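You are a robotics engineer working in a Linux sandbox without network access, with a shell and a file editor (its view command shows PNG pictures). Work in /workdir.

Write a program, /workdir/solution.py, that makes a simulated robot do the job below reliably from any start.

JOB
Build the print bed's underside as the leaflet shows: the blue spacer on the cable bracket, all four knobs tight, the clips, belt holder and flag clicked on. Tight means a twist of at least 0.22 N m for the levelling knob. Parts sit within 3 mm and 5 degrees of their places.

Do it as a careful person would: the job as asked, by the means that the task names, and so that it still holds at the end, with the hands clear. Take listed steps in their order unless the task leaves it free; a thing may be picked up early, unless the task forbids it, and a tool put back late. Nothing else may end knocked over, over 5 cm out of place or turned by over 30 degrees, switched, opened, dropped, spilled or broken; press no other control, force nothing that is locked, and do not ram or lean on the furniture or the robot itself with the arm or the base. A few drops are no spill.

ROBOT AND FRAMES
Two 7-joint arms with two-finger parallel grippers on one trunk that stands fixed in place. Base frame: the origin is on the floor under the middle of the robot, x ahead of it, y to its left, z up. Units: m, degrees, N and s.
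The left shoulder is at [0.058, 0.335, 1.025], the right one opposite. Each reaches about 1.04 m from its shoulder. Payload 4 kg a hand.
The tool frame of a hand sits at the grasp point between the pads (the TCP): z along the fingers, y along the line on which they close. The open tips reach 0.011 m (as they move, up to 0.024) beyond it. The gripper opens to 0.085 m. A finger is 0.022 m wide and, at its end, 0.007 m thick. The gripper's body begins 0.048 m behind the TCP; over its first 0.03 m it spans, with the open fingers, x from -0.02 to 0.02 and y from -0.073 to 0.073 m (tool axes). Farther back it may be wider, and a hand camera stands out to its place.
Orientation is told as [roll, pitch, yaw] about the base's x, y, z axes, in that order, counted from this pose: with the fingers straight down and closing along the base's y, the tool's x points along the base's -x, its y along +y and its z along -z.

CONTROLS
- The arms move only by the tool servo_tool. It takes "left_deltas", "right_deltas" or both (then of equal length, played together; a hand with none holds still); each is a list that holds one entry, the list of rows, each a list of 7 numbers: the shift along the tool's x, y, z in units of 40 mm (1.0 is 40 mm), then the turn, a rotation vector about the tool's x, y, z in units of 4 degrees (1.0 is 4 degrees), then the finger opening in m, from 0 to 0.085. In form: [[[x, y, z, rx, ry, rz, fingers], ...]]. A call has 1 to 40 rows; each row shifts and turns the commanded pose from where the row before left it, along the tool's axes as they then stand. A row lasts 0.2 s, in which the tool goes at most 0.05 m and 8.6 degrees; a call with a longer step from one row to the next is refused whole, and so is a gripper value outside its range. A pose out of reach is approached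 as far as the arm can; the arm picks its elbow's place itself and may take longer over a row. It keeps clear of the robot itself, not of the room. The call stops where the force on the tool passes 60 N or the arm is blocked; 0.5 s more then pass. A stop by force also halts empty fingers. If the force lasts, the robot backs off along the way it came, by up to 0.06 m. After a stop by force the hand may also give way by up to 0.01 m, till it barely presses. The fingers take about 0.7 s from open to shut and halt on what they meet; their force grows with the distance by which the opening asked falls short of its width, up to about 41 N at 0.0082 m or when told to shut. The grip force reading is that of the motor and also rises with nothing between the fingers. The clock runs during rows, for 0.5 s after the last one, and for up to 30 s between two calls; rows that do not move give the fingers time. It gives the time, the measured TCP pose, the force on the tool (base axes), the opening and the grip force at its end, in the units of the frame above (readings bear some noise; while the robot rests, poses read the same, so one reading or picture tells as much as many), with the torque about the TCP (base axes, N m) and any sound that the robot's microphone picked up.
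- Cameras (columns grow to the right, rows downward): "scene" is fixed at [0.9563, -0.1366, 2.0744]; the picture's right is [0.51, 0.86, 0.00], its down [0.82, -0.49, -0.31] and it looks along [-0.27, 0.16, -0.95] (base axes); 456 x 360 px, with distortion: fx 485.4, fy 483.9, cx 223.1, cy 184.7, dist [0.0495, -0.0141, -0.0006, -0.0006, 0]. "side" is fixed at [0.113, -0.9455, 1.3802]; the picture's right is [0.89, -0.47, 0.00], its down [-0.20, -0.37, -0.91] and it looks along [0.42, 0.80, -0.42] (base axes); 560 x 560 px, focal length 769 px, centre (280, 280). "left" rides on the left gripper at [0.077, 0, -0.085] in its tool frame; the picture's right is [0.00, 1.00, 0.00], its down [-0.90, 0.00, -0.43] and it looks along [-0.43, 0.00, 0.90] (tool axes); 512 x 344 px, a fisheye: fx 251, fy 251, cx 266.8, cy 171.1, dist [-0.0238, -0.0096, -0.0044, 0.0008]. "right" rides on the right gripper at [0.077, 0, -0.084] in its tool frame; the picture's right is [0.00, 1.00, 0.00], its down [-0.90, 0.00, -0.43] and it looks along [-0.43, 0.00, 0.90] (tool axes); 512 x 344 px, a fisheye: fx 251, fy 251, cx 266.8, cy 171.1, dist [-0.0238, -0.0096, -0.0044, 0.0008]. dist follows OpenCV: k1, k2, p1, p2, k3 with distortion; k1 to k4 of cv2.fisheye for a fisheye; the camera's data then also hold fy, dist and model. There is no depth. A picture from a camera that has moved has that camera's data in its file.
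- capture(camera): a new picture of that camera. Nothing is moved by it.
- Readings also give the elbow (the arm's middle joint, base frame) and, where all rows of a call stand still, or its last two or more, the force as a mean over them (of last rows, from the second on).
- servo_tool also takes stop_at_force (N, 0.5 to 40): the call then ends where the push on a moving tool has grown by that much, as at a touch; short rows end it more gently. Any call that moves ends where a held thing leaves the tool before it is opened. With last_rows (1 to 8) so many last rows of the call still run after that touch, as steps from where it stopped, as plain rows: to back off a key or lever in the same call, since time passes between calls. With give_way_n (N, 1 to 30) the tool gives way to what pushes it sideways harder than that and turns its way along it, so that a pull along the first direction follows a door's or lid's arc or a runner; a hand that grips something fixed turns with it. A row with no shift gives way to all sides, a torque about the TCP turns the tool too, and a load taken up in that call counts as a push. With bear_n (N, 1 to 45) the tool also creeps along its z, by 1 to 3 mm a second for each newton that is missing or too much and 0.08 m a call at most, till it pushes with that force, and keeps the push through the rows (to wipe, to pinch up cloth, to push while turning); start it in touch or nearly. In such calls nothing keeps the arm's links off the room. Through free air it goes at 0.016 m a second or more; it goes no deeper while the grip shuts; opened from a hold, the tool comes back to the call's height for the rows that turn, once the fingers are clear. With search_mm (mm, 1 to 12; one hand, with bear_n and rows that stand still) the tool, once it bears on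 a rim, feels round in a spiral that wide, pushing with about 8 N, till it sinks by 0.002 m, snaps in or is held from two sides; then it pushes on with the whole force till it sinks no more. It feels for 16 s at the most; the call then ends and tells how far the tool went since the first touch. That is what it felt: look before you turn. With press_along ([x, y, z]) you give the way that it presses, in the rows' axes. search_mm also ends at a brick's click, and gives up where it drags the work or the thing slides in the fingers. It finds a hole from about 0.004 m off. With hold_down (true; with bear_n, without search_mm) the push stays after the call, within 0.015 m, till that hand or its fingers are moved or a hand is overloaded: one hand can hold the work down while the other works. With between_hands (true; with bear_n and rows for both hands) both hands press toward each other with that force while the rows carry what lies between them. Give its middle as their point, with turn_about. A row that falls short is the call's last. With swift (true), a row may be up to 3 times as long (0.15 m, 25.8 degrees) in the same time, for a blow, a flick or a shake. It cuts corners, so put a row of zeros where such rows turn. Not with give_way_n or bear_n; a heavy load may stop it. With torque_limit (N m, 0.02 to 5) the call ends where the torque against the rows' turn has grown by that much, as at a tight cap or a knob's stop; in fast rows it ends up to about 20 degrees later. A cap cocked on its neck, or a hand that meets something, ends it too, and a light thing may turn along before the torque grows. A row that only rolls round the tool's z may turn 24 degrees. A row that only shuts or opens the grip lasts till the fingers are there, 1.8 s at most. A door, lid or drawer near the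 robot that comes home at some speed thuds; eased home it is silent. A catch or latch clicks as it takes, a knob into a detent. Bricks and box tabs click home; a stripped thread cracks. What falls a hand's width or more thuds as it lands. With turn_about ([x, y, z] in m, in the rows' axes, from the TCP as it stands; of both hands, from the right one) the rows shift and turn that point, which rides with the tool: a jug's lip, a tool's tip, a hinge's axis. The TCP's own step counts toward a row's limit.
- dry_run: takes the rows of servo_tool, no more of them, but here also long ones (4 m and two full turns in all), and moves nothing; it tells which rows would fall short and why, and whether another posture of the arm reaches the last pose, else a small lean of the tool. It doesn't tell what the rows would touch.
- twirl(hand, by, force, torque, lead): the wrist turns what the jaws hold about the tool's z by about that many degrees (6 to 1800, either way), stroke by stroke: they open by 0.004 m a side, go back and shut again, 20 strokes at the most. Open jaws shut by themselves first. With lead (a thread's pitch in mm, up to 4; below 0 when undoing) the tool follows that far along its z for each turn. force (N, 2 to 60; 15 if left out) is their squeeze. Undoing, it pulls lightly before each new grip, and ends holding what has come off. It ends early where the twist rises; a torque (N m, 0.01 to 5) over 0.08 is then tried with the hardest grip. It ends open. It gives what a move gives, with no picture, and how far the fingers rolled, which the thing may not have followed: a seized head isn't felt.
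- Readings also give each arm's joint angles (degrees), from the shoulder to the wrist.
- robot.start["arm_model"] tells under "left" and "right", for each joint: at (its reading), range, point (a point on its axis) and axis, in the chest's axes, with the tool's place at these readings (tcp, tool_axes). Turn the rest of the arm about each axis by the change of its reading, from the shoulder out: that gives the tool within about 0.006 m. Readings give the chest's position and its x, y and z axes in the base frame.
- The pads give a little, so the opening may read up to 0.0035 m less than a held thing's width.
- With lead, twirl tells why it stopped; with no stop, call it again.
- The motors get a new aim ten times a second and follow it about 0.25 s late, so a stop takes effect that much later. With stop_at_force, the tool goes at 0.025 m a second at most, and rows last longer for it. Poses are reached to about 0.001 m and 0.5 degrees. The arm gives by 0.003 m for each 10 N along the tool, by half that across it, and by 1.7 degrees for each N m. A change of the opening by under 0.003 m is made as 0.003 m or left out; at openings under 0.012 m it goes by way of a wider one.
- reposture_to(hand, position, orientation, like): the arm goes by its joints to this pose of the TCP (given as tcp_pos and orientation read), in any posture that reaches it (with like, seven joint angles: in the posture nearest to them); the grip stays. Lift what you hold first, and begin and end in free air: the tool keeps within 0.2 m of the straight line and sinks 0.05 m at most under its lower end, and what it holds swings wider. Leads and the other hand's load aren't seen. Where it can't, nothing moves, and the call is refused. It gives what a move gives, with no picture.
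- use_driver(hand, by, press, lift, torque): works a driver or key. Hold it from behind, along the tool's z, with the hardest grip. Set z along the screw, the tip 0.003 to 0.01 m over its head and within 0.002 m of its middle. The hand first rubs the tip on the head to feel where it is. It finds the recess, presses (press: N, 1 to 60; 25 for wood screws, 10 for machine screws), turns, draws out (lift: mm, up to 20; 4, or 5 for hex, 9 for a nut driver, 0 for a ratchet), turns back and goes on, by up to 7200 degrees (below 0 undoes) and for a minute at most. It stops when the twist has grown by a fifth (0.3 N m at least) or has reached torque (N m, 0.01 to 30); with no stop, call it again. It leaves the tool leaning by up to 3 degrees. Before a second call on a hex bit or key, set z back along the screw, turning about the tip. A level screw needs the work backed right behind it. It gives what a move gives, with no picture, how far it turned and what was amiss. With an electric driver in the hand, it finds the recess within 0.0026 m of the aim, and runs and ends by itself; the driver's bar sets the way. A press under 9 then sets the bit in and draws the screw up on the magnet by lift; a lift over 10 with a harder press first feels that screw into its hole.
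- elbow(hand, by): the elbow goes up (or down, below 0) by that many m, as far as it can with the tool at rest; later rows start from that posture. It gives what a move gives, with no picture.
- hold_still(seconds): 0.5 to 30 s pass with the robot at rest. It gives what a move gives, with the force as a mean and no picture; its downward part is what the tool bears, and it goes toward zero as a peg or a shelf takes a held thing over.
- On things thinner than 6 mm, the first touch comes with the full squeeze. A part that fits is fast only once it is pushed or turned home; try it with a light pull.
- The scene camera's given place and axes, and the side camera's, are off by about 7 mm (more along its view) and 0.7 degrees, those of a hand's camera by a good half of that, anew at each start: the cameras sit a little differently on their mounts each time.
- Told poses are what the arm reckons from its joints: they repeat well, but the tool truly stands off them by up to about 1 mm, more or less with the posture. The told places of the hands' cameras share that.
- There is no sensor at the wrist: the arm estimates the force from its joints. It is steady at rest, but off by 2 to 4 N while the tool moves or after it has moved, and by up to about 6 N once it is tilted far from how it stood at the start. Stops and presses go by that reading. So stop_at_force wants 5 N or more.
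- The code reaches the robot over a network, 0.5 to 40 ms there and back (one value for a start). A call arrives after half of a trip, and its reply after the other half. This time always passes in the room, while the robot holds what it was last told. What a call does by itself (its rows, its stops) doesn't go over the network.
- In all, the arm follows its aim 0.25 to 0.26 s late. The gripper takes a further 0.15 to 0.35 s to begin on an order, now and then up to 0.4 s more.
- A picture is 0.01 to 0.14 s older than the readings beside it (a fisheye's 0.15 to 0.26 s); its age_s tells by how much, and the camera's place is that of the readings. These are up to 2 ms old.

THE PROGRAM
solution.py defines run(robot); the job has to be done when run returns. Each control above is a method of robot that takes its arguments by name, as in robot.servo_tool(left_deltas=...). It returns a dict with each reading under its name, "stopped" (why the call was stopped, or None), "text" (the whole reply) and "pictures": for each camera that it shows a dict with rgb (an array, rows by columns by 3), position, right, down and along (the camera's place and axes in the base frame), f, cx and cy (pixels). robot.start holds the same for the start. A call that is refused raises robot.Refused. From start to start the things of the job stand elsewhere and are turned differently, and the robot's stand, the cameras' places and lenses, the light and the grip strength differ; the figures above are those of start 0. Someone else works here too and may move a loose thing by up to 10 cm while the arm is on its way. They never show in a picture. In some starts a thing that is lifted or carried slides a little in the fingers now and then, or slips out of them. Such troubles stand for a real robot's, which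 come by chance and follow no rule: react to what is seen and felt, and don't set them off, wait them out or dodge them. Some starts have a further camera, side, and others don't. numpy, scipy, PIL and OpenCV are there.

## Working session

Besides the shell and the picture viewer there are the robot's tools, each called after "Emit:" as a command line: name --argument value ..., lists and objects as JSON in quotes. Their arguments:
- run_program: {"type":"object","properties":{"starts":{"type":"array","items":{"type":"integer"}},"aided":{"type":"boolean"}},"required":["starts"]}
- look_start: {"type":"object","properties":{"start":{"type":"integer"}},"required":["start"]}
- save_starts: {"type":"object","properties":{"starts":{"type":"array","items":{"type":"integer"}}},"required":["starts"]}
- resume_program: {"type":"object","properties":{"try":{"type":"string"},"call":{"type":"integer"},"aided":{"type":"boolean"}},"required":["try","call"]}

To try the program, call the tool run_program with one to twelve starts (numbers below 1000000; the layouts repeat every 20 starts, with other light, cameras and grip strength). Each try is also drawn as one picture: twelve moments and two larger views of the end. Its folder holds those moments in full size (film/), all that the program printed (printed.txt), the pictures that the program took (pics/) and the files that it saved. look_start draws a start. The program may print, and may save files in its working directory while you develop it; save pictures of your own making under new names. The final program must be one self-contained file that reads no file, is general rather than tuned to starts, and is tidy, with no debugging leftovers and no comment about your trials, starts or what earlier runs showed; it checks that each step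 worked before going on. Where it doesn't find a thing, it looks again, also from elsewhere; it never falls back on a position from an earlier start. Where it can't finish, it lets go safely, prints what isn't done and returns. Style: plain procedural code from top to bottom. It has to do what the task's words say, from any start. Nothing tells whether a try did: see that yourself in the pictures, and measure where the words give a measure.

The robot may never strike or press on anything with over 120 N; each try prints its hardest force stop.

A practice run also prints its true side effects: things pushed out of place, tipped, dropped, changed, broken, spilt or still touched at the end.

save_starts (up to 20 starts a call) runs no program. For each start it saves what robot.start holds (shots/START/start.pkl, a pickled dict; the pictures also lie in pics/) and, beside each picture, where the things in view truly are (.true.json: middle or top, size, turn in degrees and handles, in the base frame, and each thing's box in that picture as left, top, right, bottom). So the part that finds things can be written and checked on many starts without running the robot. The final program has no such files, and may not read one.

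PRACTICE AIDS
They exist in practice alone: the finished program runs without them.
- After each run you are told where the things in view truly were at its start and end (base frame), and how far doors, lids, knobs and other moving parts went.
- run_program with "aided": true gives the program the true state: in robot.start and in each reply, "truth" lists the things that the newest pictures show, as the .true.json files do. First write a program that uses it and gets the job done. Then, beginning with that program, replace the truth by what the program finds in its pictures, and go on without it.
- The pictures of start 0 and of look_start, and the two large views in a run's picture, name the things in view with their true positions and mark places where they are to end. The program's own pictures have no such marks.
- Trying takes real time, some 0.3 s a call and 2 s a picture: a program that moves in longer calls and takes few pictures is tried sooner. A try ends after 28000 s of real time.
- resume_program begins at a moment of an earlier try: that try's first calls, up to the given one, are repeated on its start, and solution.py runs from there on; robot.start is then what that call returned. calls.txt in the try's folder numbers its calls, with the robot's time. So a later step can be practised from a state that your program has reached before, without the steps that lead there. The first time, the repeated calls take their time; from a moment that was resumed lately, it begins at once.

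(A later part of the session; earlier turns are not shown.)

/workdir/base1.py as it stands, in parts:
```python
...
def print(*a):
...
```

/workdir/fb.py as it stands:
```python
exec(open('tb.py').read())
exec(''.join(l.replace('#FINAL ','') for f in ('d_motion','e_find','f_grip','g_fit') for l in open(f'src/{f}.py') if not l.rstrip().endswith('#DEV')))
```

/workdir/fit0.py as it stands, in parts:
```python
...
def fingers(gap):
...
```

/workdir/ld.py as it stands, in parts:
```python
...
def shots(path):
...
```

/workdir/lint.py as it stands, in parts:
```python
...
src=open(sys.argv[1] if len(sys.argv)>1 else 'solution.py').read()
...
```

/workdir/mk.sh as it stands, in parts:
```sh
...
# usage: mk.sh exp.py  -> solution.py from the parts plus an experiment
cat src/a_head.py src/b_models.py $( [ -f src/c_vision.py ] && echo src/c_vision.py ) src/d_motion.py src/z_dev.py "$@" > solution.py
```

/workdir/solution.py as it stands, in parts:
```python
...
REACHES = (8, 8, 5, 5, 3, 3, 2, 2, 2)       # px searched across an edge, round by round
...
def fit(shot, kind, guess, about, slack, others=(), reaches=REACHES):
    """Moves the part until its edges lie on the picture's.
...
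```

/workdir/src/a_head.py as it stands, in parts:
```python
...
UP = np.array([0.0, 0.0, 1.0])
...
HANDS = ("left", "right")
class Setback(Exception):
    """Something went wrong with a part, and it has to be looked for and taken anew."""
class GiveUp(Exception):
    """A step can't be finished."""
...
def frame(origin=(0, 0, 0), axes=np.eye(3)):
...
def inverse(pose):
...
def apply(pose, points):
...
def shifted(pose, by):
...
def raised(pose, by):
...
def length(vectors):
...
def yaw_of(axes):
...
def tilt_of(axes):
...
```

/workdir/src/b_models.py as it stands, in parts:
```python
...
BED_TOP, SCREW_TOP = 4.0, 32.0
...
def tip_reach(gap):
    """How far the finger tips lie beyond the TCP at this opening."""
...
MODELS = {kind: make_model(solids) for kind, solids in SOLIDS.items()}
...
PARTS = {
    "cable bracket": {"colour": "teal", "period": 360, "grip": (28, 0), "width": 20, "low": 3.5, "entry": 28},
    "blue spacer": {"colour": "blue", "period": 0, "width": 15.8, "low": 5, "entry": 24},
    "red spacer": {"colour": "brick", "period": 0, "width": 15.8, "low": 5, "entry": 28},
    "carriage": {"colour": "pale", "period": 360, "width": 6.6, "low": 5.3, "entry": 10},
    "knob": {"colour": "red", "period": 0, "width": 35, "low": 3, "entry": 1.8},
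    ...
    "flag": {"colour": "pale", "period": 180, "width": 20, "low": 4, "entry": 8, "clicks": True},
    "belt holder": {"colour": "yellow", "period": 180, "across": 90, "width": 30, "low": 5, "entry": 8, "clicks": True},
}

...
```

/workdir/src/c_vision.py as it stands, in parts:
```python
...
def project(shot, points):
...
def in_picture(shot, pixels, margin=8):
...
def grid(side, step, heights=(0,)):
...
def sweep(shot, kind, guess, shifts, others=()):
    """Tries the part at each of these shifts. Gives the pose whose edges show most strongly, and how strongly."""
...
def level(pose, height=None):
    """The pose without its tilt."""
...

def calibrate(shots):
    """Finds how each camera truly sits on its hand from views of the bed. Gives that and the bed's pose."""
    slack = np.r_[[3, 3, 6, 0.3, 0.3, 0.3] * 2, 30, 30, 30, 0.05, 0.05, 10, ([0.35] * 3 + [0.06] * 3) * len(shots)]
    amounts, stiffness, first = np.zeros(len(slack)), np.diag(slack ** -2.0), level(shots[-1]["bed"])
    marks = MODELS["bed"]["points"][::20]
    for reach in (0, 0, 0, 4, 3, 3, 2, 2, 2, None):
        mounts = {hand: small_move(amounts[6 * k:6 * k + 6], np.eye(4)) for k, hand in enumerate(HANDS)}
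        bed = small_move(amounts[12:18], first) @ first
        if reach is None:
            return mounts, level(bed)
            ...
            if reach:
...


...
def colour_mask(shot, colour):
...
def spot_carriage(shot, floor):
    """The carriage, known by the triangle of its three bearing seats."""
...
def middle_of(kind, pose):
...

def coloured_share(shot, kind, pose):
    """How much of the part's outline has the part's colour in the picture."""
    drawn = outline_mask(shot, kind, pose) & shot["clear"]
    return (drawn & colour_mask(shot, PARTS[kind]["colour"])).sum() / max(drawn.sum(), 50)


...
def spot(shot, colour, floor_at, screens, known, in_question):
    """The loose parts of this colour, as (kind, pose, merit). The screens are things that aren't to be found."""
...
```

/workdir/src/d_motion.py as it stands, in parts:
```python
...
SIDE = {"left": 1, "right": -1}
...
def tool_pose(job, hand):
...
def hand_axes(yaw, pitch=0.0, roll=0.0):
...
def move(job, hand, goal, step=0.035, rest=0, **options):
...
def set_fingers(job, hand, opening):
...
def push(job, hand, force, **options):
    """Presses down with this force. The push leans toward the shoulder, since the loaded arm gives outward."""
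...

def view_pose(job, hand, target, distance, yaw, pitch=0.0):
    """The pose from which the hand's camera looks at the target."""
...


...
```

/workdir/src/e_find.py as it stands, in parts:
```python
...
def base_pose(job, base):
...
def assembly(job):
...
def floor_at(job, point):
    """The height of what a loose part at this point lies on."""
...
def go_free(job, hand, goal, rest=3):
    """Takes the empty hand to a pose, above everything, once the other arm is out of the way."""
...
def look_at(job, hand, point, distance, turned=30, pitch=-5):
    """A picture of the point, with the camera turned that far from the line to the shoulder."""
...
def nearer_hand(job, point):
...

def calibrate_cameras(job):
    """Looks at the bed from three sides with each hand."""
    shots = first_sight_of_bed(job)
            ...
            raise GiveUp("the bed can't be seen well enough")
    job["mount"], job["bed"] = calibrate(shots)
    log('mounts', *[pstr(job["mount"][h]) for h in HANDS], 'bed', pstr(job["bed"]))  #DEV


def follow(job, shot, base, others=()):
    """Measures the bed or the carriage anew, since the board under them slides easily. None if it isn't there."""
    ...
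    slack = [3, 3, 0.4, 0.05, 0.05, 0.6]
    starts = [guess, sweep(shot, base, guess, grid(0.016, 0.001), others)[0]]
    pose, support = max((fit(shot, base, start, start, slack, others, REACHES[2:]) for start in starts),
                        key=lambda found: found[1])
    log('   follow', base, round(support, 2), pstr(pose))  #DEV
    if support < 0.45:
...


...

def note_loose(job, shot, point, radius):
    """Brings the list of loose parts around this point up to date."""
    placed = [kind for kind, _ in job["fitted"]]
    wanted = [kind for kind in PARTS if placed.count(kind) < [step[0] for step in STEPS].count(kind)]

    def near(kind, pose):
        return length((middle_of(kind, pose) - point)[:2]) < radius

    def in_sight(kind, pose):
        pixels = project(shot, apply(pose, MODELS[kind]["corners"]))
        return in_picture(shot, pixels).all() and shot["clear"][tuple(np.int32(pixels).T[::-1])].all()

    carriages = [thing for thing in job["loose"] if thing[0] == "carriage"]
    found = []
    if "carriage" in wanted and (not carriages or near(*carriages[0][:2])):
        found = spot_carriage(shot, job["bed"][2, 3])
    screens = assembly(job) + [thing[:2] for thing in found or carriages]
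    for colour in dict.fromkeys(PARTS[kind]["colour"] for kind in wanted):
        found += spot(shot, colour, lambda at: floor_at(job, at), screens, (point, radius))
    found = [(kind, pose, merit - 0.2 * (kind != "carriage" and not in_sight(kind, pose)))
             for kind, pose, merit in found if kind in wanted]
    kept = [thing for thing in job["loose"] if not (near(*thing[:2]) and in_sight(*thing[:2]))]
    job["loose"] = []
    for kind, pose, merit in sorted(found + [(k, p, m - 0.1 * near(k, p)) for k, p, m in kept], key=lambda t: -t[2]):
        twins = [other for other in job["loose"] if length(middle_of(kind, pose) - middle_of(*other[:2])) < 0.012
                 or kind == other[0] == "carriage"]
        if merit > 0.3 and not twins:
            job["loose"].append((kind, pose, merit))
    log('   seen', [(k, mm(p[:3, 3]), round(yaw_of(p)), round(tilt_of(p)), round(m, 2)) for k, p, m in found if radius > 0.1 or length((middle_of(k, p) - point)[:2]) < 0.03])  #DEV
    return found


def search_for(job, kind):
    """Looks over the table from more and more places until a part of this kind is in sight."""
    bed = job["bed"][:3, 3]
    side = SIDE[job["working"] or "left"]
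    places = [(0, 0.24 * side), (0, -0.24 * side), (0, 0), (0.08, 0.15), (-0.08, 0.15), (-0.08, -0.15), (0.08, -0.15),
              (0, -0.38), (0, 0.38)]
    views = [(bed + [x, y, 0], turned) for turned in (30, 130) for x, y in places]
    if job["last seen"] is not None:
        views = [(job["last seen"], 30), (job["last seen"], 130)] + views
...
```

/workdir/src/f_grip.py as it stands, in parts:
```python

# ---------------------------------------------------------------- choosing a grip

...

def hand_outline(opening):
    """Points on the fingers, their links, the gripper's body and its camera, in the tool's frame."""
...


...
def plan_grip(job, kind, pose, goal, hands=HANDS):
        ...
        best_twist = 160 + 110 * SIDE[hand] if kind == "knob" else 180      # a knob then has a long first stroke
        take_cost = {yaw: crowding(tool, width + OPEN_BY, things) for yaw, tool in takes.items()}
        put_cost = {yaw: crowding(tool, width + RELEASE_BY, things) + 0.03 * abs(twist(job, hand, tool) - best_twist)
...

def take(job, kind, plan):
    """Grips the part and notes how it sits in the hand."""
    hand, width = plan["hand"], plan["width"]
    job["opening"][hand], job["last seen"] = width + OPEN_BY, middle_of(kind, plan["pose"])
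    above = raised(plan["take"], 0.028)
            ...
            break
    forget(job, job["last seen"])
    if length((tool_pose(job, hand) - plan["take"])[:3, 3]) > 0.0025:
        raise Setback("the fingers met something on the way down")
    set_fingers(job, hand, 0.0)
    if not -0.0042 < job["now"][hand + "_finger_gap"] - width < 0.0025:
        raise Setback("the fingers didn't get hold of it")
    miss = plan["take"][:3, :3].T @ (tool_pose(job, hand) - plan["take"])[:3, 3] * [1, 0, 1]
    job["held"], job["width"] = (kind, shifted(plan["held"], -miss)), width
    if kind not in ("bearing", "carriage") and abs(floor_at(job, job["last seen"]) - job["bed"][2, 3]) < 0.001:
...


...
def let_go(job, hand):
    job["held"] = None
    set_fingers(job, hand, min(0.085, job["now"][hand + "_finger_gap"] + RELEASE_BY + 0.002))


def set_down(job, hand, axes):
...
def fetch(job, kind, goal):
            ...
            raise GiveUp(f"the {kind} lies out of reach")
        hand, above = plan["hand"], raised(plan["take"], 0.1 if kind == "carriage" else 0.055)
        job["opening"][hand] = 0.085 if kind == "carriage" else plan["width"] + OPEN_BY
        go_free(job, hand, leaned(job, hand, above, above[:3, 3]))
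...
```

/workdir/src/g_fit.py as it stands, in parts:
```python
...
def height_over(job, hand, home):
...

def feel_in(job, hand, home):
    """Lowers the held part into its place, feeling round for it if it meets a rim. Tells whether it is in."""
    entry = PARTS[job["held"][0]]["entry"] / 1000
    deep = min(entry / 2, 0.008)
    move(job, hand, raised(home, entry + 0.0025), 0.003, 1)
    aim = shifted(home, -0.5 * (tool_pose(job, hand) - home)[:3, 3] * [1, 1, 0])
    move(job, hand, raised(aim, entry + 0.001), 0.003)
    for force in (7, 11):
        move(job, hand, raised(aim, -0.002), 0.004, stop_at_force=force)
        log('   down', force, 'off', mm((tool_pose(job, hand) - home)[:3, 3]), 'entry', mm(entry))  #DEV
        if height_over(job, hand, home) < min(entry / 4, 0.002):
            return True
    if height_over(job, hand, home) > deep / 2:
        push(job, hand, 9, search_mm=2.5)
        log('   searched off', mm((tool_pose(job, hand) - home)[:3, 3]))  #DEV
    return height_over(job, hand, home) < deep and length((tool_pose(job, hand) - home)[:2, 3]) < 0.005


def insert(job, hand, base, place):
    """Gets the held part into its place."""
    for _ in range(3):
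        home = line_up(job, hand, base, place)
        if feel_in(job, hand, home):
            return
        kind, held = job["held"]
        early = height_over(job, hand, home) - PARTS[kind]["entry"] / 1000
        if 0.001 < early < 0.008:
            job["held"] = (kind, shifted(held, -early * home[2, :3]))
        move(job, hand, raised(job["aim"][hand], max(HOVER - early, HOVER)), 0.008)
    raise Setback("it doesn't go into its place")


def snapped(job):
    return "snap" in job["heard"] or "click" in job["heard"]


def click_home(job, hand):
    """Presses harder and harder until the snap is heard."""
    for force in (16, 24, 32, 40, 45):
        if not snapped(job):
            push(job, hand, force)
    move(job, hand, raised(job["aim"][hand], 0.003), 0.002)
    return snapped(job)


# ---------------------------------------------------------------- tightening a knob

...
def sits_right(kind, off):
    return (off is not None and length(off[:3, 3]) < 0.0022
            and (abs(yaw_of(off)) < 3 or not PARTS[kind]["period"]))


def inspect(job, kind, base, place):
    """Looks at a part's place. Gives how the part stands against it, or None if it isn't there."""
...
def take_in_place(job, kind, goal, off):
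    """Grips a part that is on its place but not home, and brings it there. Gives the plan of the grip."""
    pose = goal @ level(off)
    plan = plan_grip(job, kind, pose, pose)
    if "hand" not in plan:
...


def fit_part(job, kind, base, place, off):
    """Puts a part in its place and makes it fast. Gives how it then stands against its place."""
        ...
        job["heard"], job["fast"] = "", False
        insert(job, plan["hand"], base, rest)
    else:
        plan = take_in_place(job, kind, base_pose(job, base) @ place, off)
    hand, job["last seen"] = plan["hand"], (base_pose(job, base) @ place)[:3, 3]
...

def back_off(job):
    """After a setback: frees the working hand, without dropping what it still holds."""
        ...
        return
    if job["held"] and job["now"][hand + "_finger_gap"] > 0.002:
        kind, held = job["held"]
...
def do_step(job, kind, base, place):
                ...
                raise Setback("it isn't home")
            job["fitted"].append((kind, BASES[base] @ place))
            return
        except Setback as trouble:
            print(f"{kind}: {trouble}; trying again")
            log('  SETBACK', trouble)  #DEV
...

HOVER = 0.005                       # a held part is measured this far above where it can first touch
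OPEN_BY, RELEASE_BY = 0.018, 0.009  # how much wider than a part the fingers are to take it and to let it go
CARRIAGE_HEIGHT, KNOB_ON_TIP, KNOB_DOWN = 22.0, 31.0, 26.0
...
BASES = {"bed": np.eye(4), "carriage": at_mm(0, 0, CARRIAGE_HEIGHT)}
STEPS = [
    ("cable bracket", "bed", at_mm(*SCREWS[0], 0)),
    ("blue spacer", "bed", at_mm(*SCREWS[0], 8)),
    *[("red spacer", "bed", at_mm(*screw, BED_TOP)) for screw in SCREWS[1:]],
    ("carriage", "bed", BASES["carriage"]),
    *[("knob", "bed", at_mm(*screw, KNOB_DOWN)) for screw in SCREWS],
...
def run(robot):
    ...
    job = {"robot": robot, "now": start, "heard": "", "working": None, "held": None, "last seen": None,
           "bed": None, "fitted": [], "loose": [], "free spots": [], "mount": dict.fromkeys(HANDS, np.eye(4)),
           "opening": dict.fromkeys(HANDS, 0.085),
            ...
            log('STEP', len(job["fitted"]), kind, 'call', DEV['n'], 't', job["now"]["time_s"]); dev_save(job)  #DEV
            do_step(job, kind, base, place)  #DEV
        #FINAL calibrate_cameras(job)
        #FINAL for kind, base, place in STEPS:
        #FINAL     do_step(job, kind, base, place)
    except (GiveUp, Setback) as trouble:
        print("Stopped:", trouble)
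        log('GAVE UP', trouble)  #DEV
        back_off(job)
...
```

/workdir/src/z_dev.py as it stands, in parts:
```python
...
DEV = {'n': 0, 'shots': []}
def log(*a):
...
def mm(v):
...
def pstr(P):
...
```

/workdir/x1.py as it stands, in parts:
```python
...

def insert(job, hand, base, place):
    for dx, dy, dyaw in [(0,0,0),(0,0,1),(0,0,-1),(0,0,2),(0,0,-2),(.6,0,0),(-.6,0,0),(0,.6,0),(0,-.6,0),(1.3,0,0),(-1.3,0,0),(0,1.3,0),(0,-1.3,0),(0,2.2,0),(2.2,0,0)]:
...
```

```bash
cd /workdir && python - <<'EOF'
def sub(p, pairs):
    s=open(p).read()
    for a,b in pairs:
        assert s.count(a)==1,(p,a,s.count(a))
        s=s.replace(a,b)
    open(p,'w').write(s)
def between(p,a,b,new):
    s=open(p).read(); i=s.index(a); j=s.index(b,i) if b else len(s)
    open(p,'w').write(s[:i]+new+s[j:])
open('ed.py','w').write('''def sub(p, pairs):
    p='src/'+p+'.py'; s=open(p).read()
    for a,b in pairs:
        assert s.count(a)==1,(p,a,s.count(a))
        s=s.replace(a,b)
    open(p,'w').write(s)
def between(p,a,b,new):
    p='src/'+p+'.py'; s=open(p).read(); i=s.index(a); j=s.index(b,i) if b else len(s)
    open(p,'w').write(s[:i]+new+s[j:])
''')
from ed import *
sub('c_vision',[('''def calibrate(shots):
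    """Finds how each camera truly sits on its hand from views of the bed. Gives that and the bed's pose."""
    slack = np.r_[[3, 3, 6, 0.3, 0.3, 0.3] * 2, 30, 30, 30, 0.05, 0.05, 10, ([0.35] * 3 + [0.06] * 3) * len(shots)]
    amounts, stiffness, first = np.zeros(len(slack)), np.diag(slack ** -2.0), level(shots[-1]["bed"])
''','''def calibrate(shots, height=None):
    """Finds how each camera truly sits on its hand from views of the bed. Gives that and the bed's pose.

    The unknowns are the two mounts, the bed's pose, whose height may be given, and the arm's error in each picture.
    """
    slack = np.r_[[3, 3, 6, 0.3, 0.3, 0.3] * 2, 30, 30, 0.15 if height else 30, 0.05, 0.05, 10,
                  ([0.35] * 3 + [0.06] * 3) * len(shots)]
    amounts, stiffness, first = np.zeros(len(slack)), np.diag(slack ** -2.0), level(shots[-1]["bed"], height)
''')])
sub('d_motion',[('''def view_pose(''','''def ease_off(job, hand):
    """Takes the push back, which the loaded arm would otherwise turn into a lunge."""
    for _ in range(3):
        push(job, hand, 3)
        if job["now"][hand + "_contact_force"][2] < 8:
            break


def view_pose(''')])
sub('e_find',[('''def calibrate_cameras(job):
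    """Looks at the bed from three sides with each hand."""''','''def feel_bed(job, hand):
    """The height of the bed, found by a light touch with the shut fingers. None if they meet nothing there."""
    point = apply(job["bed"], [-0.045, 0, BED_TOP / 1000 + tip_reach(0)])
    x, y, _ = point - job["shoulder"][hand]
    job["opening"][hand] = 0.0
    go_free(job, hand, frame(point + UP * 0.005, hand_axes(np.degrees(np.arctan2(y, x)) + SIDE[hand] * 30)), 1)
    push(job, hand, 8)
    error = tool_pose(job, hand)[2, 3] - point[2]
    ease_off(job, hand)
    move(job, hand, raised(job["aim"][hand], 0.02), 0.01)
    job["opening"][hand] = 0.085
    log('   felt bed', mm(error))  #DEV
    return job["bed"][2, 3] + error if abs(error) < 0.004 else None


def calibrate_cameras(job):
    """Looks at the bed from three sides with each hand, and feels how high it lies."""'''),
('''    job["mount"], job["bed"] = calibrate(shots)
''','''    job["mount"], job["bed"] = calibrate(shots)
    log('mounts', *[pstr(job["mount"][h]) for h in HANDS], 'bed', pstr(job["bed"]))  #DEV
    job["mount"], job["bed"] = calibrate(shots, feel_bed(job, job["working"]))
'''),
('''    starts = [guess, sweep(shot, base, guess, grid(0.016, 0.001), others)[0]]
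    pose, support = max((fit(shot, base, start, start, slack, others, REACHES[2:]) for start in starts),
                        key=lambda found: found[1])
''','''    starts = [guess, sweep(shot, base, guess, grid(0.016, 0.001), others)[0]]
    pose, support = max((fit(shot, base, start, start, slack, others, REACHES[2:]) for start in starts),
                        key=lambda found: found[1] - min(0.04, 15 * length((found[0] - guess)[:3, 3])))
''')])
between('e_find','def note_loose(',None,'''def note_loose(job, shot, point, radius):
    """Brings the list of loose parts around this point up to date."""
    placed = [kind for kind, _ in job["fitted"]]
    wanted = [kind for kind in PARTS if placed.count(kind) < [step[0] for step in STEPS].count(kind)]

    def in_question(place):
        return length((place - point)[:2]) < radius and (abs(apply(inverse(job["bed"]), place)[:2]) < WORK_AREA).all()

    def near(kind, pose):
        return in_question(middle_of(kind, pose))

    def in_sight(kind, pose):
        pixels = project(shot, apply(pose, MODELS[kind]["corners"]))
        return in_picture(shot, pixels).all() and shot["clear"][tuple(np.int32(pixels).T[::-1])].all()

    carriages = [thing for thing in job["loose"] if thing[0] == "carriage"]
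    found = []
    if "carriage" in wanted and (not carriages or near(*carriages[0][:2])):
        found = spot_carriage(shot, job["bed"][2, 3])
    screens = assembly(job) + [thing[:2] for thing in found or carriages]
    known = [thing for thing in job["loose"] if thing[2] > SURE]
    for colour in dict.fromkeys(PARTS[kind]["colour"] for kind in wanted):
        found += spot(shot, colour, lambda at: floor_at(job, at), screens, known, in_question)
    found = [(kind, pose, merit - 0.2 * (kind != "carriage" and not in_sight(kind, pose)))
             for kind, pose, merit in found if kind in wanted]
    kept = [thing for thing in job["loose"] if not (near(*thing[:2]) and in_sight(*thing[:2]))]
    job["loose"] = []
    for kind, pose, merit in sorted(found + [(k, p, m - 0.1 * near(k, p)) for k, p, m in kept], key=lambda t: -t[2]):
        twins = [other for other in job["loose"] if length(middle_of(kind, pose) - middle_of(*other[:2])) < 0.012
                 or kind == other[0] == "carriage"]
        if merit > 0.3 and not twins:
            job["loose"].append((kind, pose, merit))
    log('   seen', [(k, mm(p[:3, 3]), round(yaw_of(p)), round(tilt_of(p)), round(float(m), 2)) for k, p, m in found if m > 0.4 and radius > 0.1 or length((middle_of(k, p) - point)[:2]) < 0.03])  #DEV
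    return found


def misses_at(job, point):
    return sum(length((point - miss)[:2]) < 0.014 for miss in job["misses"])


def candidates(job, kind):
    """The loose parts of this kind with their merits, the best first. Each miss at a spot counts against it."""
    found = [(merit - 0.08 * misses_at(job, middle_of(kind, pose)), pose)
             for other, pose, merit in job["loose"] if other == kind]
    return sorted(found, key=lambda thing: -thing[0])


def search_for(job, kind):
    """Looks over the table from more and more places until a part of this kind is surely in sight."""
    side = SIDE[job["working"] or "left"]
    places = [(0.04, 0.24 * side), (0.04, -0.22 * side), (0.08, 0.15), (0.08, -0.15), (0, 0), (-0.08, 0.15),
              (-0.08, -0.15), (0.02, -0.36), (0.02, 0.36)]
    views = [(apply(job["bed"], [x, y, 0]), turned) for turned in (30, 130) for x, y in places]
    if job["last seen"] is not None:
        views = [(job["last seen"], 30), (job["last seen"], 130)] + views
    for point, turned in views:
        if any(merit > SURE for merit, _ in candidates(job, kind)):
            break
        shot = look_at(job, nearer_hand(job, point), point, 0.26, turned, 0 if turned < 90 else 5)
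        follow(job, shot, "bed")
        note_loose(job, shot, point, 0.2)
    found = candidates(job, kind)
    if not found:
        raise GiveUp(f"no {kind} can be found")
    return [pose for merit, pose in found if merit >= min(found[0][0], max(SURE, found[0][0] - 0.15))]


def forget(job, point):
    job["loose"] = [thing for thing in job["loose"] if length(middle_of(*thing[:2]) - point) > 0.014]


def find_again(job, shot, kind, pose):
    """Measures a loose part anew from close by. None if it isn't there any more, or doesn't show well enough."""
    point = job["last seen"] = middle_of(kind, pose)
    found = []
    for other, seen, merit in note_loose(job, shot, point, 0.09):
        moved = length(middle_of(other, seen) - point)
        if other == kind and (merit > SURE and moved < 0.014 or merit > 0.4 and moved < 0.003):
            found.append((merit, seen))
    if found:
        return max(found, key=lambda thing: thing[0])[1]
    job["misses"].append(point)
    forget(job, point)
    return None


def shows_in_place(shot, kind, pose, support):
    """Whether the picture bears out a fitted part. The pale ones can't be told by their colour."""
    if kind == "bearing":
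        return support > 0.3 and coloured_share(shot, kind, pose, "teal") < 0.4
    return support > (0.47 if kind == "flag" else 0.3) and coloured_share(shot, kind, pose, PARTS[kind]["colour"]) > 0.45


def find_in_place(job, shot, kind, base, place):
    """How the part stands against its place, if the picture shows it there or a little above. Otherwise None."""
    pose = follow(job, shot, base, [(kind, base_pose(job, base) @ place)])
    if pose is None:
        raise Setback("the bed isn't where it was")
    expected, best = pose @ place, (0.0, None)
    others = [thing for thing in assembly(job) if thing[0] != kind or length((thing[1] - expected)[:3, 3]) > 0.003]
    for lift in np.arange(0, 0.009, 0.002):
        start = raised(expected, lift)
        found, support = fit(shot, kind, start, start, [0.5, 0.5, 0.7, 0.5, 0.5, 3], others, REACHES[2:])
        log('     lift', mm(lift), round(support, 2), shows_in_place(shot, kind, found, support), pstr(inverse(expected) @ found))  #DEV
        if shows_in_place(shot, kind, found, support):
            best = max(best, (support - 40 * lift, inverse(expected) @ found), key=lambda option: option[0])
    log('   check', kind, round(best[0], 2), best[1] is not None and pstr(best[1]))  #DEV
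    return best[1]
''')
sub('c_vision',[('''def coloured_share(shot, kind, pose):
    """How much of the part's outline has the part's colour in the picture."""''','''def coloured_share(shot, kind, pose, colour):
    """How much of the part's outline has this colour in the picture."""'''),('colour_mask(shot, PARTS[kind]["colour"])).sum() / max','colour_mask(shot, colour)).sum() / max')])
s=open('src/f_grip.py').read()
s=s.replace('plan["width"] + OPEN_BY','opening_for(plan["width"])').replace('width + OPEN_BY','opening_for(width)')
open('src/f_grip.py','w').write(s)
sub('f_grip',[('''def hand_outline(''','''def opening_for(width):
    """How far the fingers open to take a thing this wide."""
    return width + min(1.5 * width, 0.018)


def hand_outline('''),
('''    forget(job, job["last seen"])
    if length((tool_pose(job, hand) - plan["take"])[:3, 3]) > 0.0025:
        raise Setback("the fingers met something on the way down")
    set_fingers(job, hand, 0.0)
    if not -0.0042 < job["now"][hand + "_finger_gap"] - width < 0.0025:
        raise Setback("the fingers didn't get hold of it")
''','''    forget(job, job["last seen"])
    arrived = length((tool_pose(job, hand) - plan["take"])[:3, 3]) < 0.003
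    if arrived:
        set_fingers(job, hand, 0.0)
    if not (arrived and -0.0042 < job["now"][hand + "_finger_gap"] - width < 0.0025):
        job["misses"].append(job["last seen"])
        raise Setback("the fingers didn't get hold of it" if arrived else "the fingers met something on the way down")
'''),
('''        hand, above = plan["hand"], raised(plan["take"], 0.1 if kind == "carriage" else 0.055)
''','''        higher = 0.025 * min(misses_at(job, middle_of(kind, plan["pose"])), 2)       # out of the hand's own shadow
        hand, above = plan["hand"], raised(plan["take"], (0.1 if kind == "carriage" else 0.055) + higher)
''')])
between('g_fit','def feel_in(','def insert(','''def feel_in(job, hand, home):
    """Lowers the held part into its place, feeling round for it if it meets a rim. Tells whether it is in."""
    part = PARTS[job["held"][0]]
    entry, play_below = part["entry"] / 1000, 0.002 if part.get("clicks") else 0.001
    deep = min(entry / 2, 0.008)
    move(job, hand, raised(home, entry + 0.0025), 0.003, 1)
    aim = shifted(home, -0.5 * (tool_pose(job, hand) - home)[:3, 3] * [1, 1, 0])
    move(job, hand, raised(aim, entry + 0.001), 0.003)
    for force in (7, 11):
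        move(job, hand, raised(aim, -0.002), 0.004, stop_at_force=force)
        log('   down', force, 'off', mm((tool_pose(job, hand) - home)[:3, 3]), 'entry', mm(entry))  #DEV
        if height_over(job, hand, home) < min(entry / 4, play_below):
            return True
    if part.get("tight") and press_in(job, hand, home, entry):
        return True
    if height_over(job, hand, home) > deep / 2:
        push(job, hand, 9, search_mm=2.5)
        log('   searched off', mm((tool_pose(job, hand) - home)[:3, 3]))  #DEV
    if length((tool_pose(job, hand) - home)[:2, 3]) > 0.005:
        return False
    return press_in(job, hand, home, entry) if part.get("tight") else height_over(job, hand, home) < deep


def press_in(job, hand, home, entry):
    """Tells whether a part that is tight all the way gives under a firm push."""
    for force in (14, 24):
        push(job, hand, force)
        log('   pressed', force, 'off', mm((tool_pose(job, hand) - home)[:3, 3]))  #DEV
        if snapped(job) or height_over(job, hand, home) < entry - 0.002:
            return True
    ease_off(job, hand)
    return False


''')
between('g_fit','def click_home(','# ------','''def click_home(job, hand):
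    """Presses harder and harder until the snap is heard."""
    for force in (16, 24, 32, 40, 45, 45):
        if not snapped(job) and force > job["now"][hand + "_contact_force"][2] - 2:
            push(job, hand, force)
    ease_off(job, hand)
    return snapped(job)


''')
sub('b_models',[('''"low": 5, "entry": 8, "clicks": True},
}''','''"low": 5, "entry": 8, "clicks": True,
                    "tight": True},
}''')])
sub('g_fit',[('''    return (off is not None and length(off[:3, 3]) < 0.0022
''','''    return (off is not None and length(off[:2, 3]) < 0.0022 and off[2, 3] < 0.003
'''),
('''    pose = goal @ level(off)
''','''    pose = goal @ level(off, 0.0)
'''),
('''    take(job, kind, plan)
    if kind != "knob":
        move(''','''    take(job, kind, plan)
    job["in place"] = True
    if kind != "knob":
        move('''),
('''        insert(job, plan["hand"], base, rest)
''','''        insert(job, plan["hand"], base, rest)
        job["in place"] = True
'''),
('''    if job["held"] and job["now"][hand + "_finger_gap"] > 0.002:''','''    if job["held"] and job["now"][hand + "_finger_gap"] > 0.002 and not job["in place"]:'''),
('''    job["held"] = None


def do_step''','''    job["held"], job["in place"] = None, False


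def do_step'''),
('''            job["fitted"].append((kind, BASES[base] @ place))
            return
''','''            job["fitted"].append((kind, BASES[base] @ place))
            job["in place"] = False
            return
'''),
('''HOVER = 0.005   ''','''def straighten_bracket(job):
    """The bracket can swing on its screw until a knob clamps it."""
    kind, base, place = STEPS[0]
    for _ in range(3):
        try:
            off = inspect(job, kind, base, place)
            if off is None or abs(yaw_of(off)) < 2.5:
                return
            fit_part(job, kind, base, place, off)
        except Setback as trouble:
            print(f"{kind}: {trouble}; trying again")
        back_off(job)


WORK_AREA = (0.2, 0.48)             # how far from the bed's middle, along its x and y, loose parts are looked for
SURE = 0.55                         # the merit from which a find is trusted
HOVER = 0.005   '''),
('''OPEN_BY, RELEASE_BY = 0.018, 0.009  # how much wider than a part the fingers are to take it and to let it go''','''RELEASE_BY = 0.009                  # how much wider than a part the fingers open to let it go'''),
('''"free spots": [],''','''"free spots": [], "misses": [], "in place": False,
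          '''),
('''            do_step(job, kind, base, place)  #DEV
''','''            do_step(job, kind, base, place)  #DEV
            if kind == "carriage":  #DEV
                straighten_bracket(job)  #DEV
'''),
('''        #FINAL     do_step(job, kind, base, place)
''','''        #FINAL     do_step(job, kind, base, place)
        #FINAL     if kind == "carriage":
        #FINAL         straighten_bracket(job)
''')])
EOF
python build.py && python lint.py 2>&1 | grep -v "unused local" | head
python - <<'EOF'
s=open('/workdir/x1.py').read()
print(s[:300])
EOF
python build.py 015_start6 12 x1.py
```

```text
1669 lines
unused globals ['SCREW_TOP', 'make_model', 'run']
long lines [443, 1627, 1630, 1647]


def dev_order(job):
    STEPS[:] = STEPS[:6] + STEPS[10:]


def insert(job, hand, base, place):
    for dx, dy, dyaw in [(0,0,0),(0,0,1),(0,0,-1),(0,0,2),(0,0,-2),(.6,0,0),(-.6,0,0),(0,.6,0),(0,-.6,0),(1.3,0,0),(-1.3,0,0),(0,1.3,0),(0,-1.3,0),(0,2.2,0),(2.2,0,0)]:
        home = line_up(job, hand,
resume at call 222
1692 lines
```

Emit:
resume_program --try "015_start6" --call 222

```text
start 6: the program ran to its end; ended at 539 s after 145 calls; force stops 0; side effects: none; picture: runs/019_start6/film.png
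truly, at the start (base frame, m): cable bracket middle [0.827, 0.209, 0.758], turned -180.0 degrees; short bed spacer middle [0.777, 0.225, 0.756], turned -90.0 degrees; long bed spacer middle [0.73, 0.225, 0.758], turned -90.0 degrees; long bed spacer middle [0.683, 0.225, 0.758], turned -90.0 degrees; long bed spacer middle [0.636, 0.225, 0.758], turned -90.0 degrees; bed carriage middle [0.715, 0.363, 0.767], turned -90.0 degrees; linear bearing middle [0.769, -0.213, 0.76], turned -90.0 degrees; linear bearing middle [0.769, -0.273, 0.76], turned -90.0 degrees; linear bearing middle [0.701, -0.273, 0.76], turned -90.0 degrees; levelling knob middle [0.771, -0.073, 0.757], turned -90.0 degrees; levelling knob middle [0.771, -0.143, 0.757], turned -90.0 degrees; levelling knob middle [0.701, -0.073, 0.757], turned -90.0 degrees; levelling knob middle [0.701, -0.143, 0.757], turned -90.0 degrees; bearing clip middle [0.637, -0.202, 0.762], turned -90.0 degrees; bearing clip middle [0.637, -0.272, 0.762], turned -90.0 degrees; bearing clip middle [0.701, -0.212, 0.762], turned -90.0 degrees
truly, at the end (base frame, m): cable bracket middle [0.779, 0.152, 0.758], turned -90.0 degrees; short bed spacer middle [0.762, 0.151, 0.764], turned -93.0 degrees; long bed spacer middle [0.612, 0.001, 0.762], turned -117.0 degrees; long bed spacer middle [0.612, 0.152, 0.762], turned -89.0 degrees; long bed spacer middle [0.762, 0.002, 0.762], turned -109.0 degrees; bed carriage middle [0.686, 0.077, 0.777], turned -90.0 degrees; linear bearing middle [0.712, 0.113, 0.786], turned -89.0 degrees; linear bearing middle [0.686, 0.04, 0.786], turned -90.0 degrees; linear bearing middle [0.66, 0.114, 0.786], turned -90.0 degrees; levelling knob middle [0.768, -0.072, 0.757], turned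 -90.0 degrees; levelling knob middle [0.768, -0.142, 0.757], turned -90.0 degrees; levelling knob middle [0.698, -0.072, 0.757], turned -90.0 degrees; levelling knob middle [0.698, -0.142, 0.757], turned -90.0 degrees; bearing clip middle [0.66, 0.114, 0.788], turned -90.0 degrees; bearing clip middle [0.712, 0.114, 0.788], turned -90.0 degrees; bearing clip middle [0.686, 0.04, 0.788], turned -90.0 degrees
Stopped: done
Not fitted: belt holder, flag
```

```bash
cd /workdir && grep EXP runs/019_start6/log.txt | head -50; wc -l src/*.py
```

```text
EXP 0 0 0 [[0.9, -0.8, 7.3], [-0.0, -0.1, 6.1], [-0.3, -0.0, 5.6], [0.1, -0.0, 5.6]] 
EXP 0 0 1 [[0.7, -0.1, 7.4], [-0.2, -0.2, 6.1], [-0.3, -0.1, 5.6], [-0.0, -0.1, 5.7]] 
EXP 0 0 -1 [[0.5, 0.1, 7.3], [-0.3, 0.0, 6.3], [-0.5, 0.1, 5.8], [-0.2, 0.1, 5.8]] 
EXP 0 0 2 [[0.6, 0.4, 7.2], [-0.2, 0.2, 6.2], [-0.2, 0.3, 6.1], [0.2, 0.1, 6.2]] 
EXP 0 0 -2 [[0.2, -0.7, 7.9], [-0.2, -0.5, 7.3], [-0.3, -0.0, 6.3], [-0.0, -0.1, 6.4]] 
EXP 0.6 0 0 [[0.7, 0.1, 7.6], [-0.2, -0.2, 7.2], [-0.9, 0.1, 5.6], [-0.6, -0.0, 5.7]] 
EXP -0.6 0 0 [[0.1, -0.3, 6.9], [-0.3, -0.0, 6.6], [-0.1, -0.0, 5.8], [0.1, -0.1, 5.8]] 
EXP 0 0.6 0 [[0.3, 0.1, 7.0], [0.0, 0.1, 6.8], [-0.3, -0.1, 5.9], [0.0, -0.2, 5.9]] 
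EXP 0 -0.6 0 [[0.7, 0.4, 7.4], [-0.1, -0.0, 6.2], [-0.5, 0.3, 5.6], [-0.2, 0.3, 5.6]] 
EXP 1.3 0 0 [[0.1, 0.1, 8.0], [-1.3, -0.2, 6.2], [-1.4, -0.1, 5.7], [-1.0, -0.2, 5.7]] 
EXP -1.3 0 0 [[0.8, -0.3, 6.3], [0.3, -0.1, 6.2], [0.4, -0.1, 5.6], [0.7, -0.2, 5.6]] 
EXP 0 1.3 0 [[0.3, -0.8, 6.4], [0.1, -0.6, 6.4], [-0.5, -0.7, 5.5], [-0.3, -0.7, 5.6]] 
EXP 0 -1.3 0 [[1.2, -0.5, 8.4], [0.8, -0.4, 8.3], [0.7, -0.3, 8.3], [0.9, -0.4, 8.3]] 
EXP 0 2.2 0 [[0.2, -0.4, 8.4], [-0.0, -0.3, 8.3], [-0.1, -0.2, 8.3], [0.1, -0.3, 8.3]] 
EXP 2.2 0 0 [[0.5, -0.1, 7.8], [0.3, -0.1, 7.7], [0.1, 0.1, 7.7], [0.3, -0.1, 7.6]] 
   75 src/a_head.py
  142 src/b_models.py
  368 src/c_vision.py
  170 src/d_motion.py
  263 src/e_find.py
  234 src/f_grip.py
  350 src/g_fit.py
   67 src/z_dev.py
 1669 total
```

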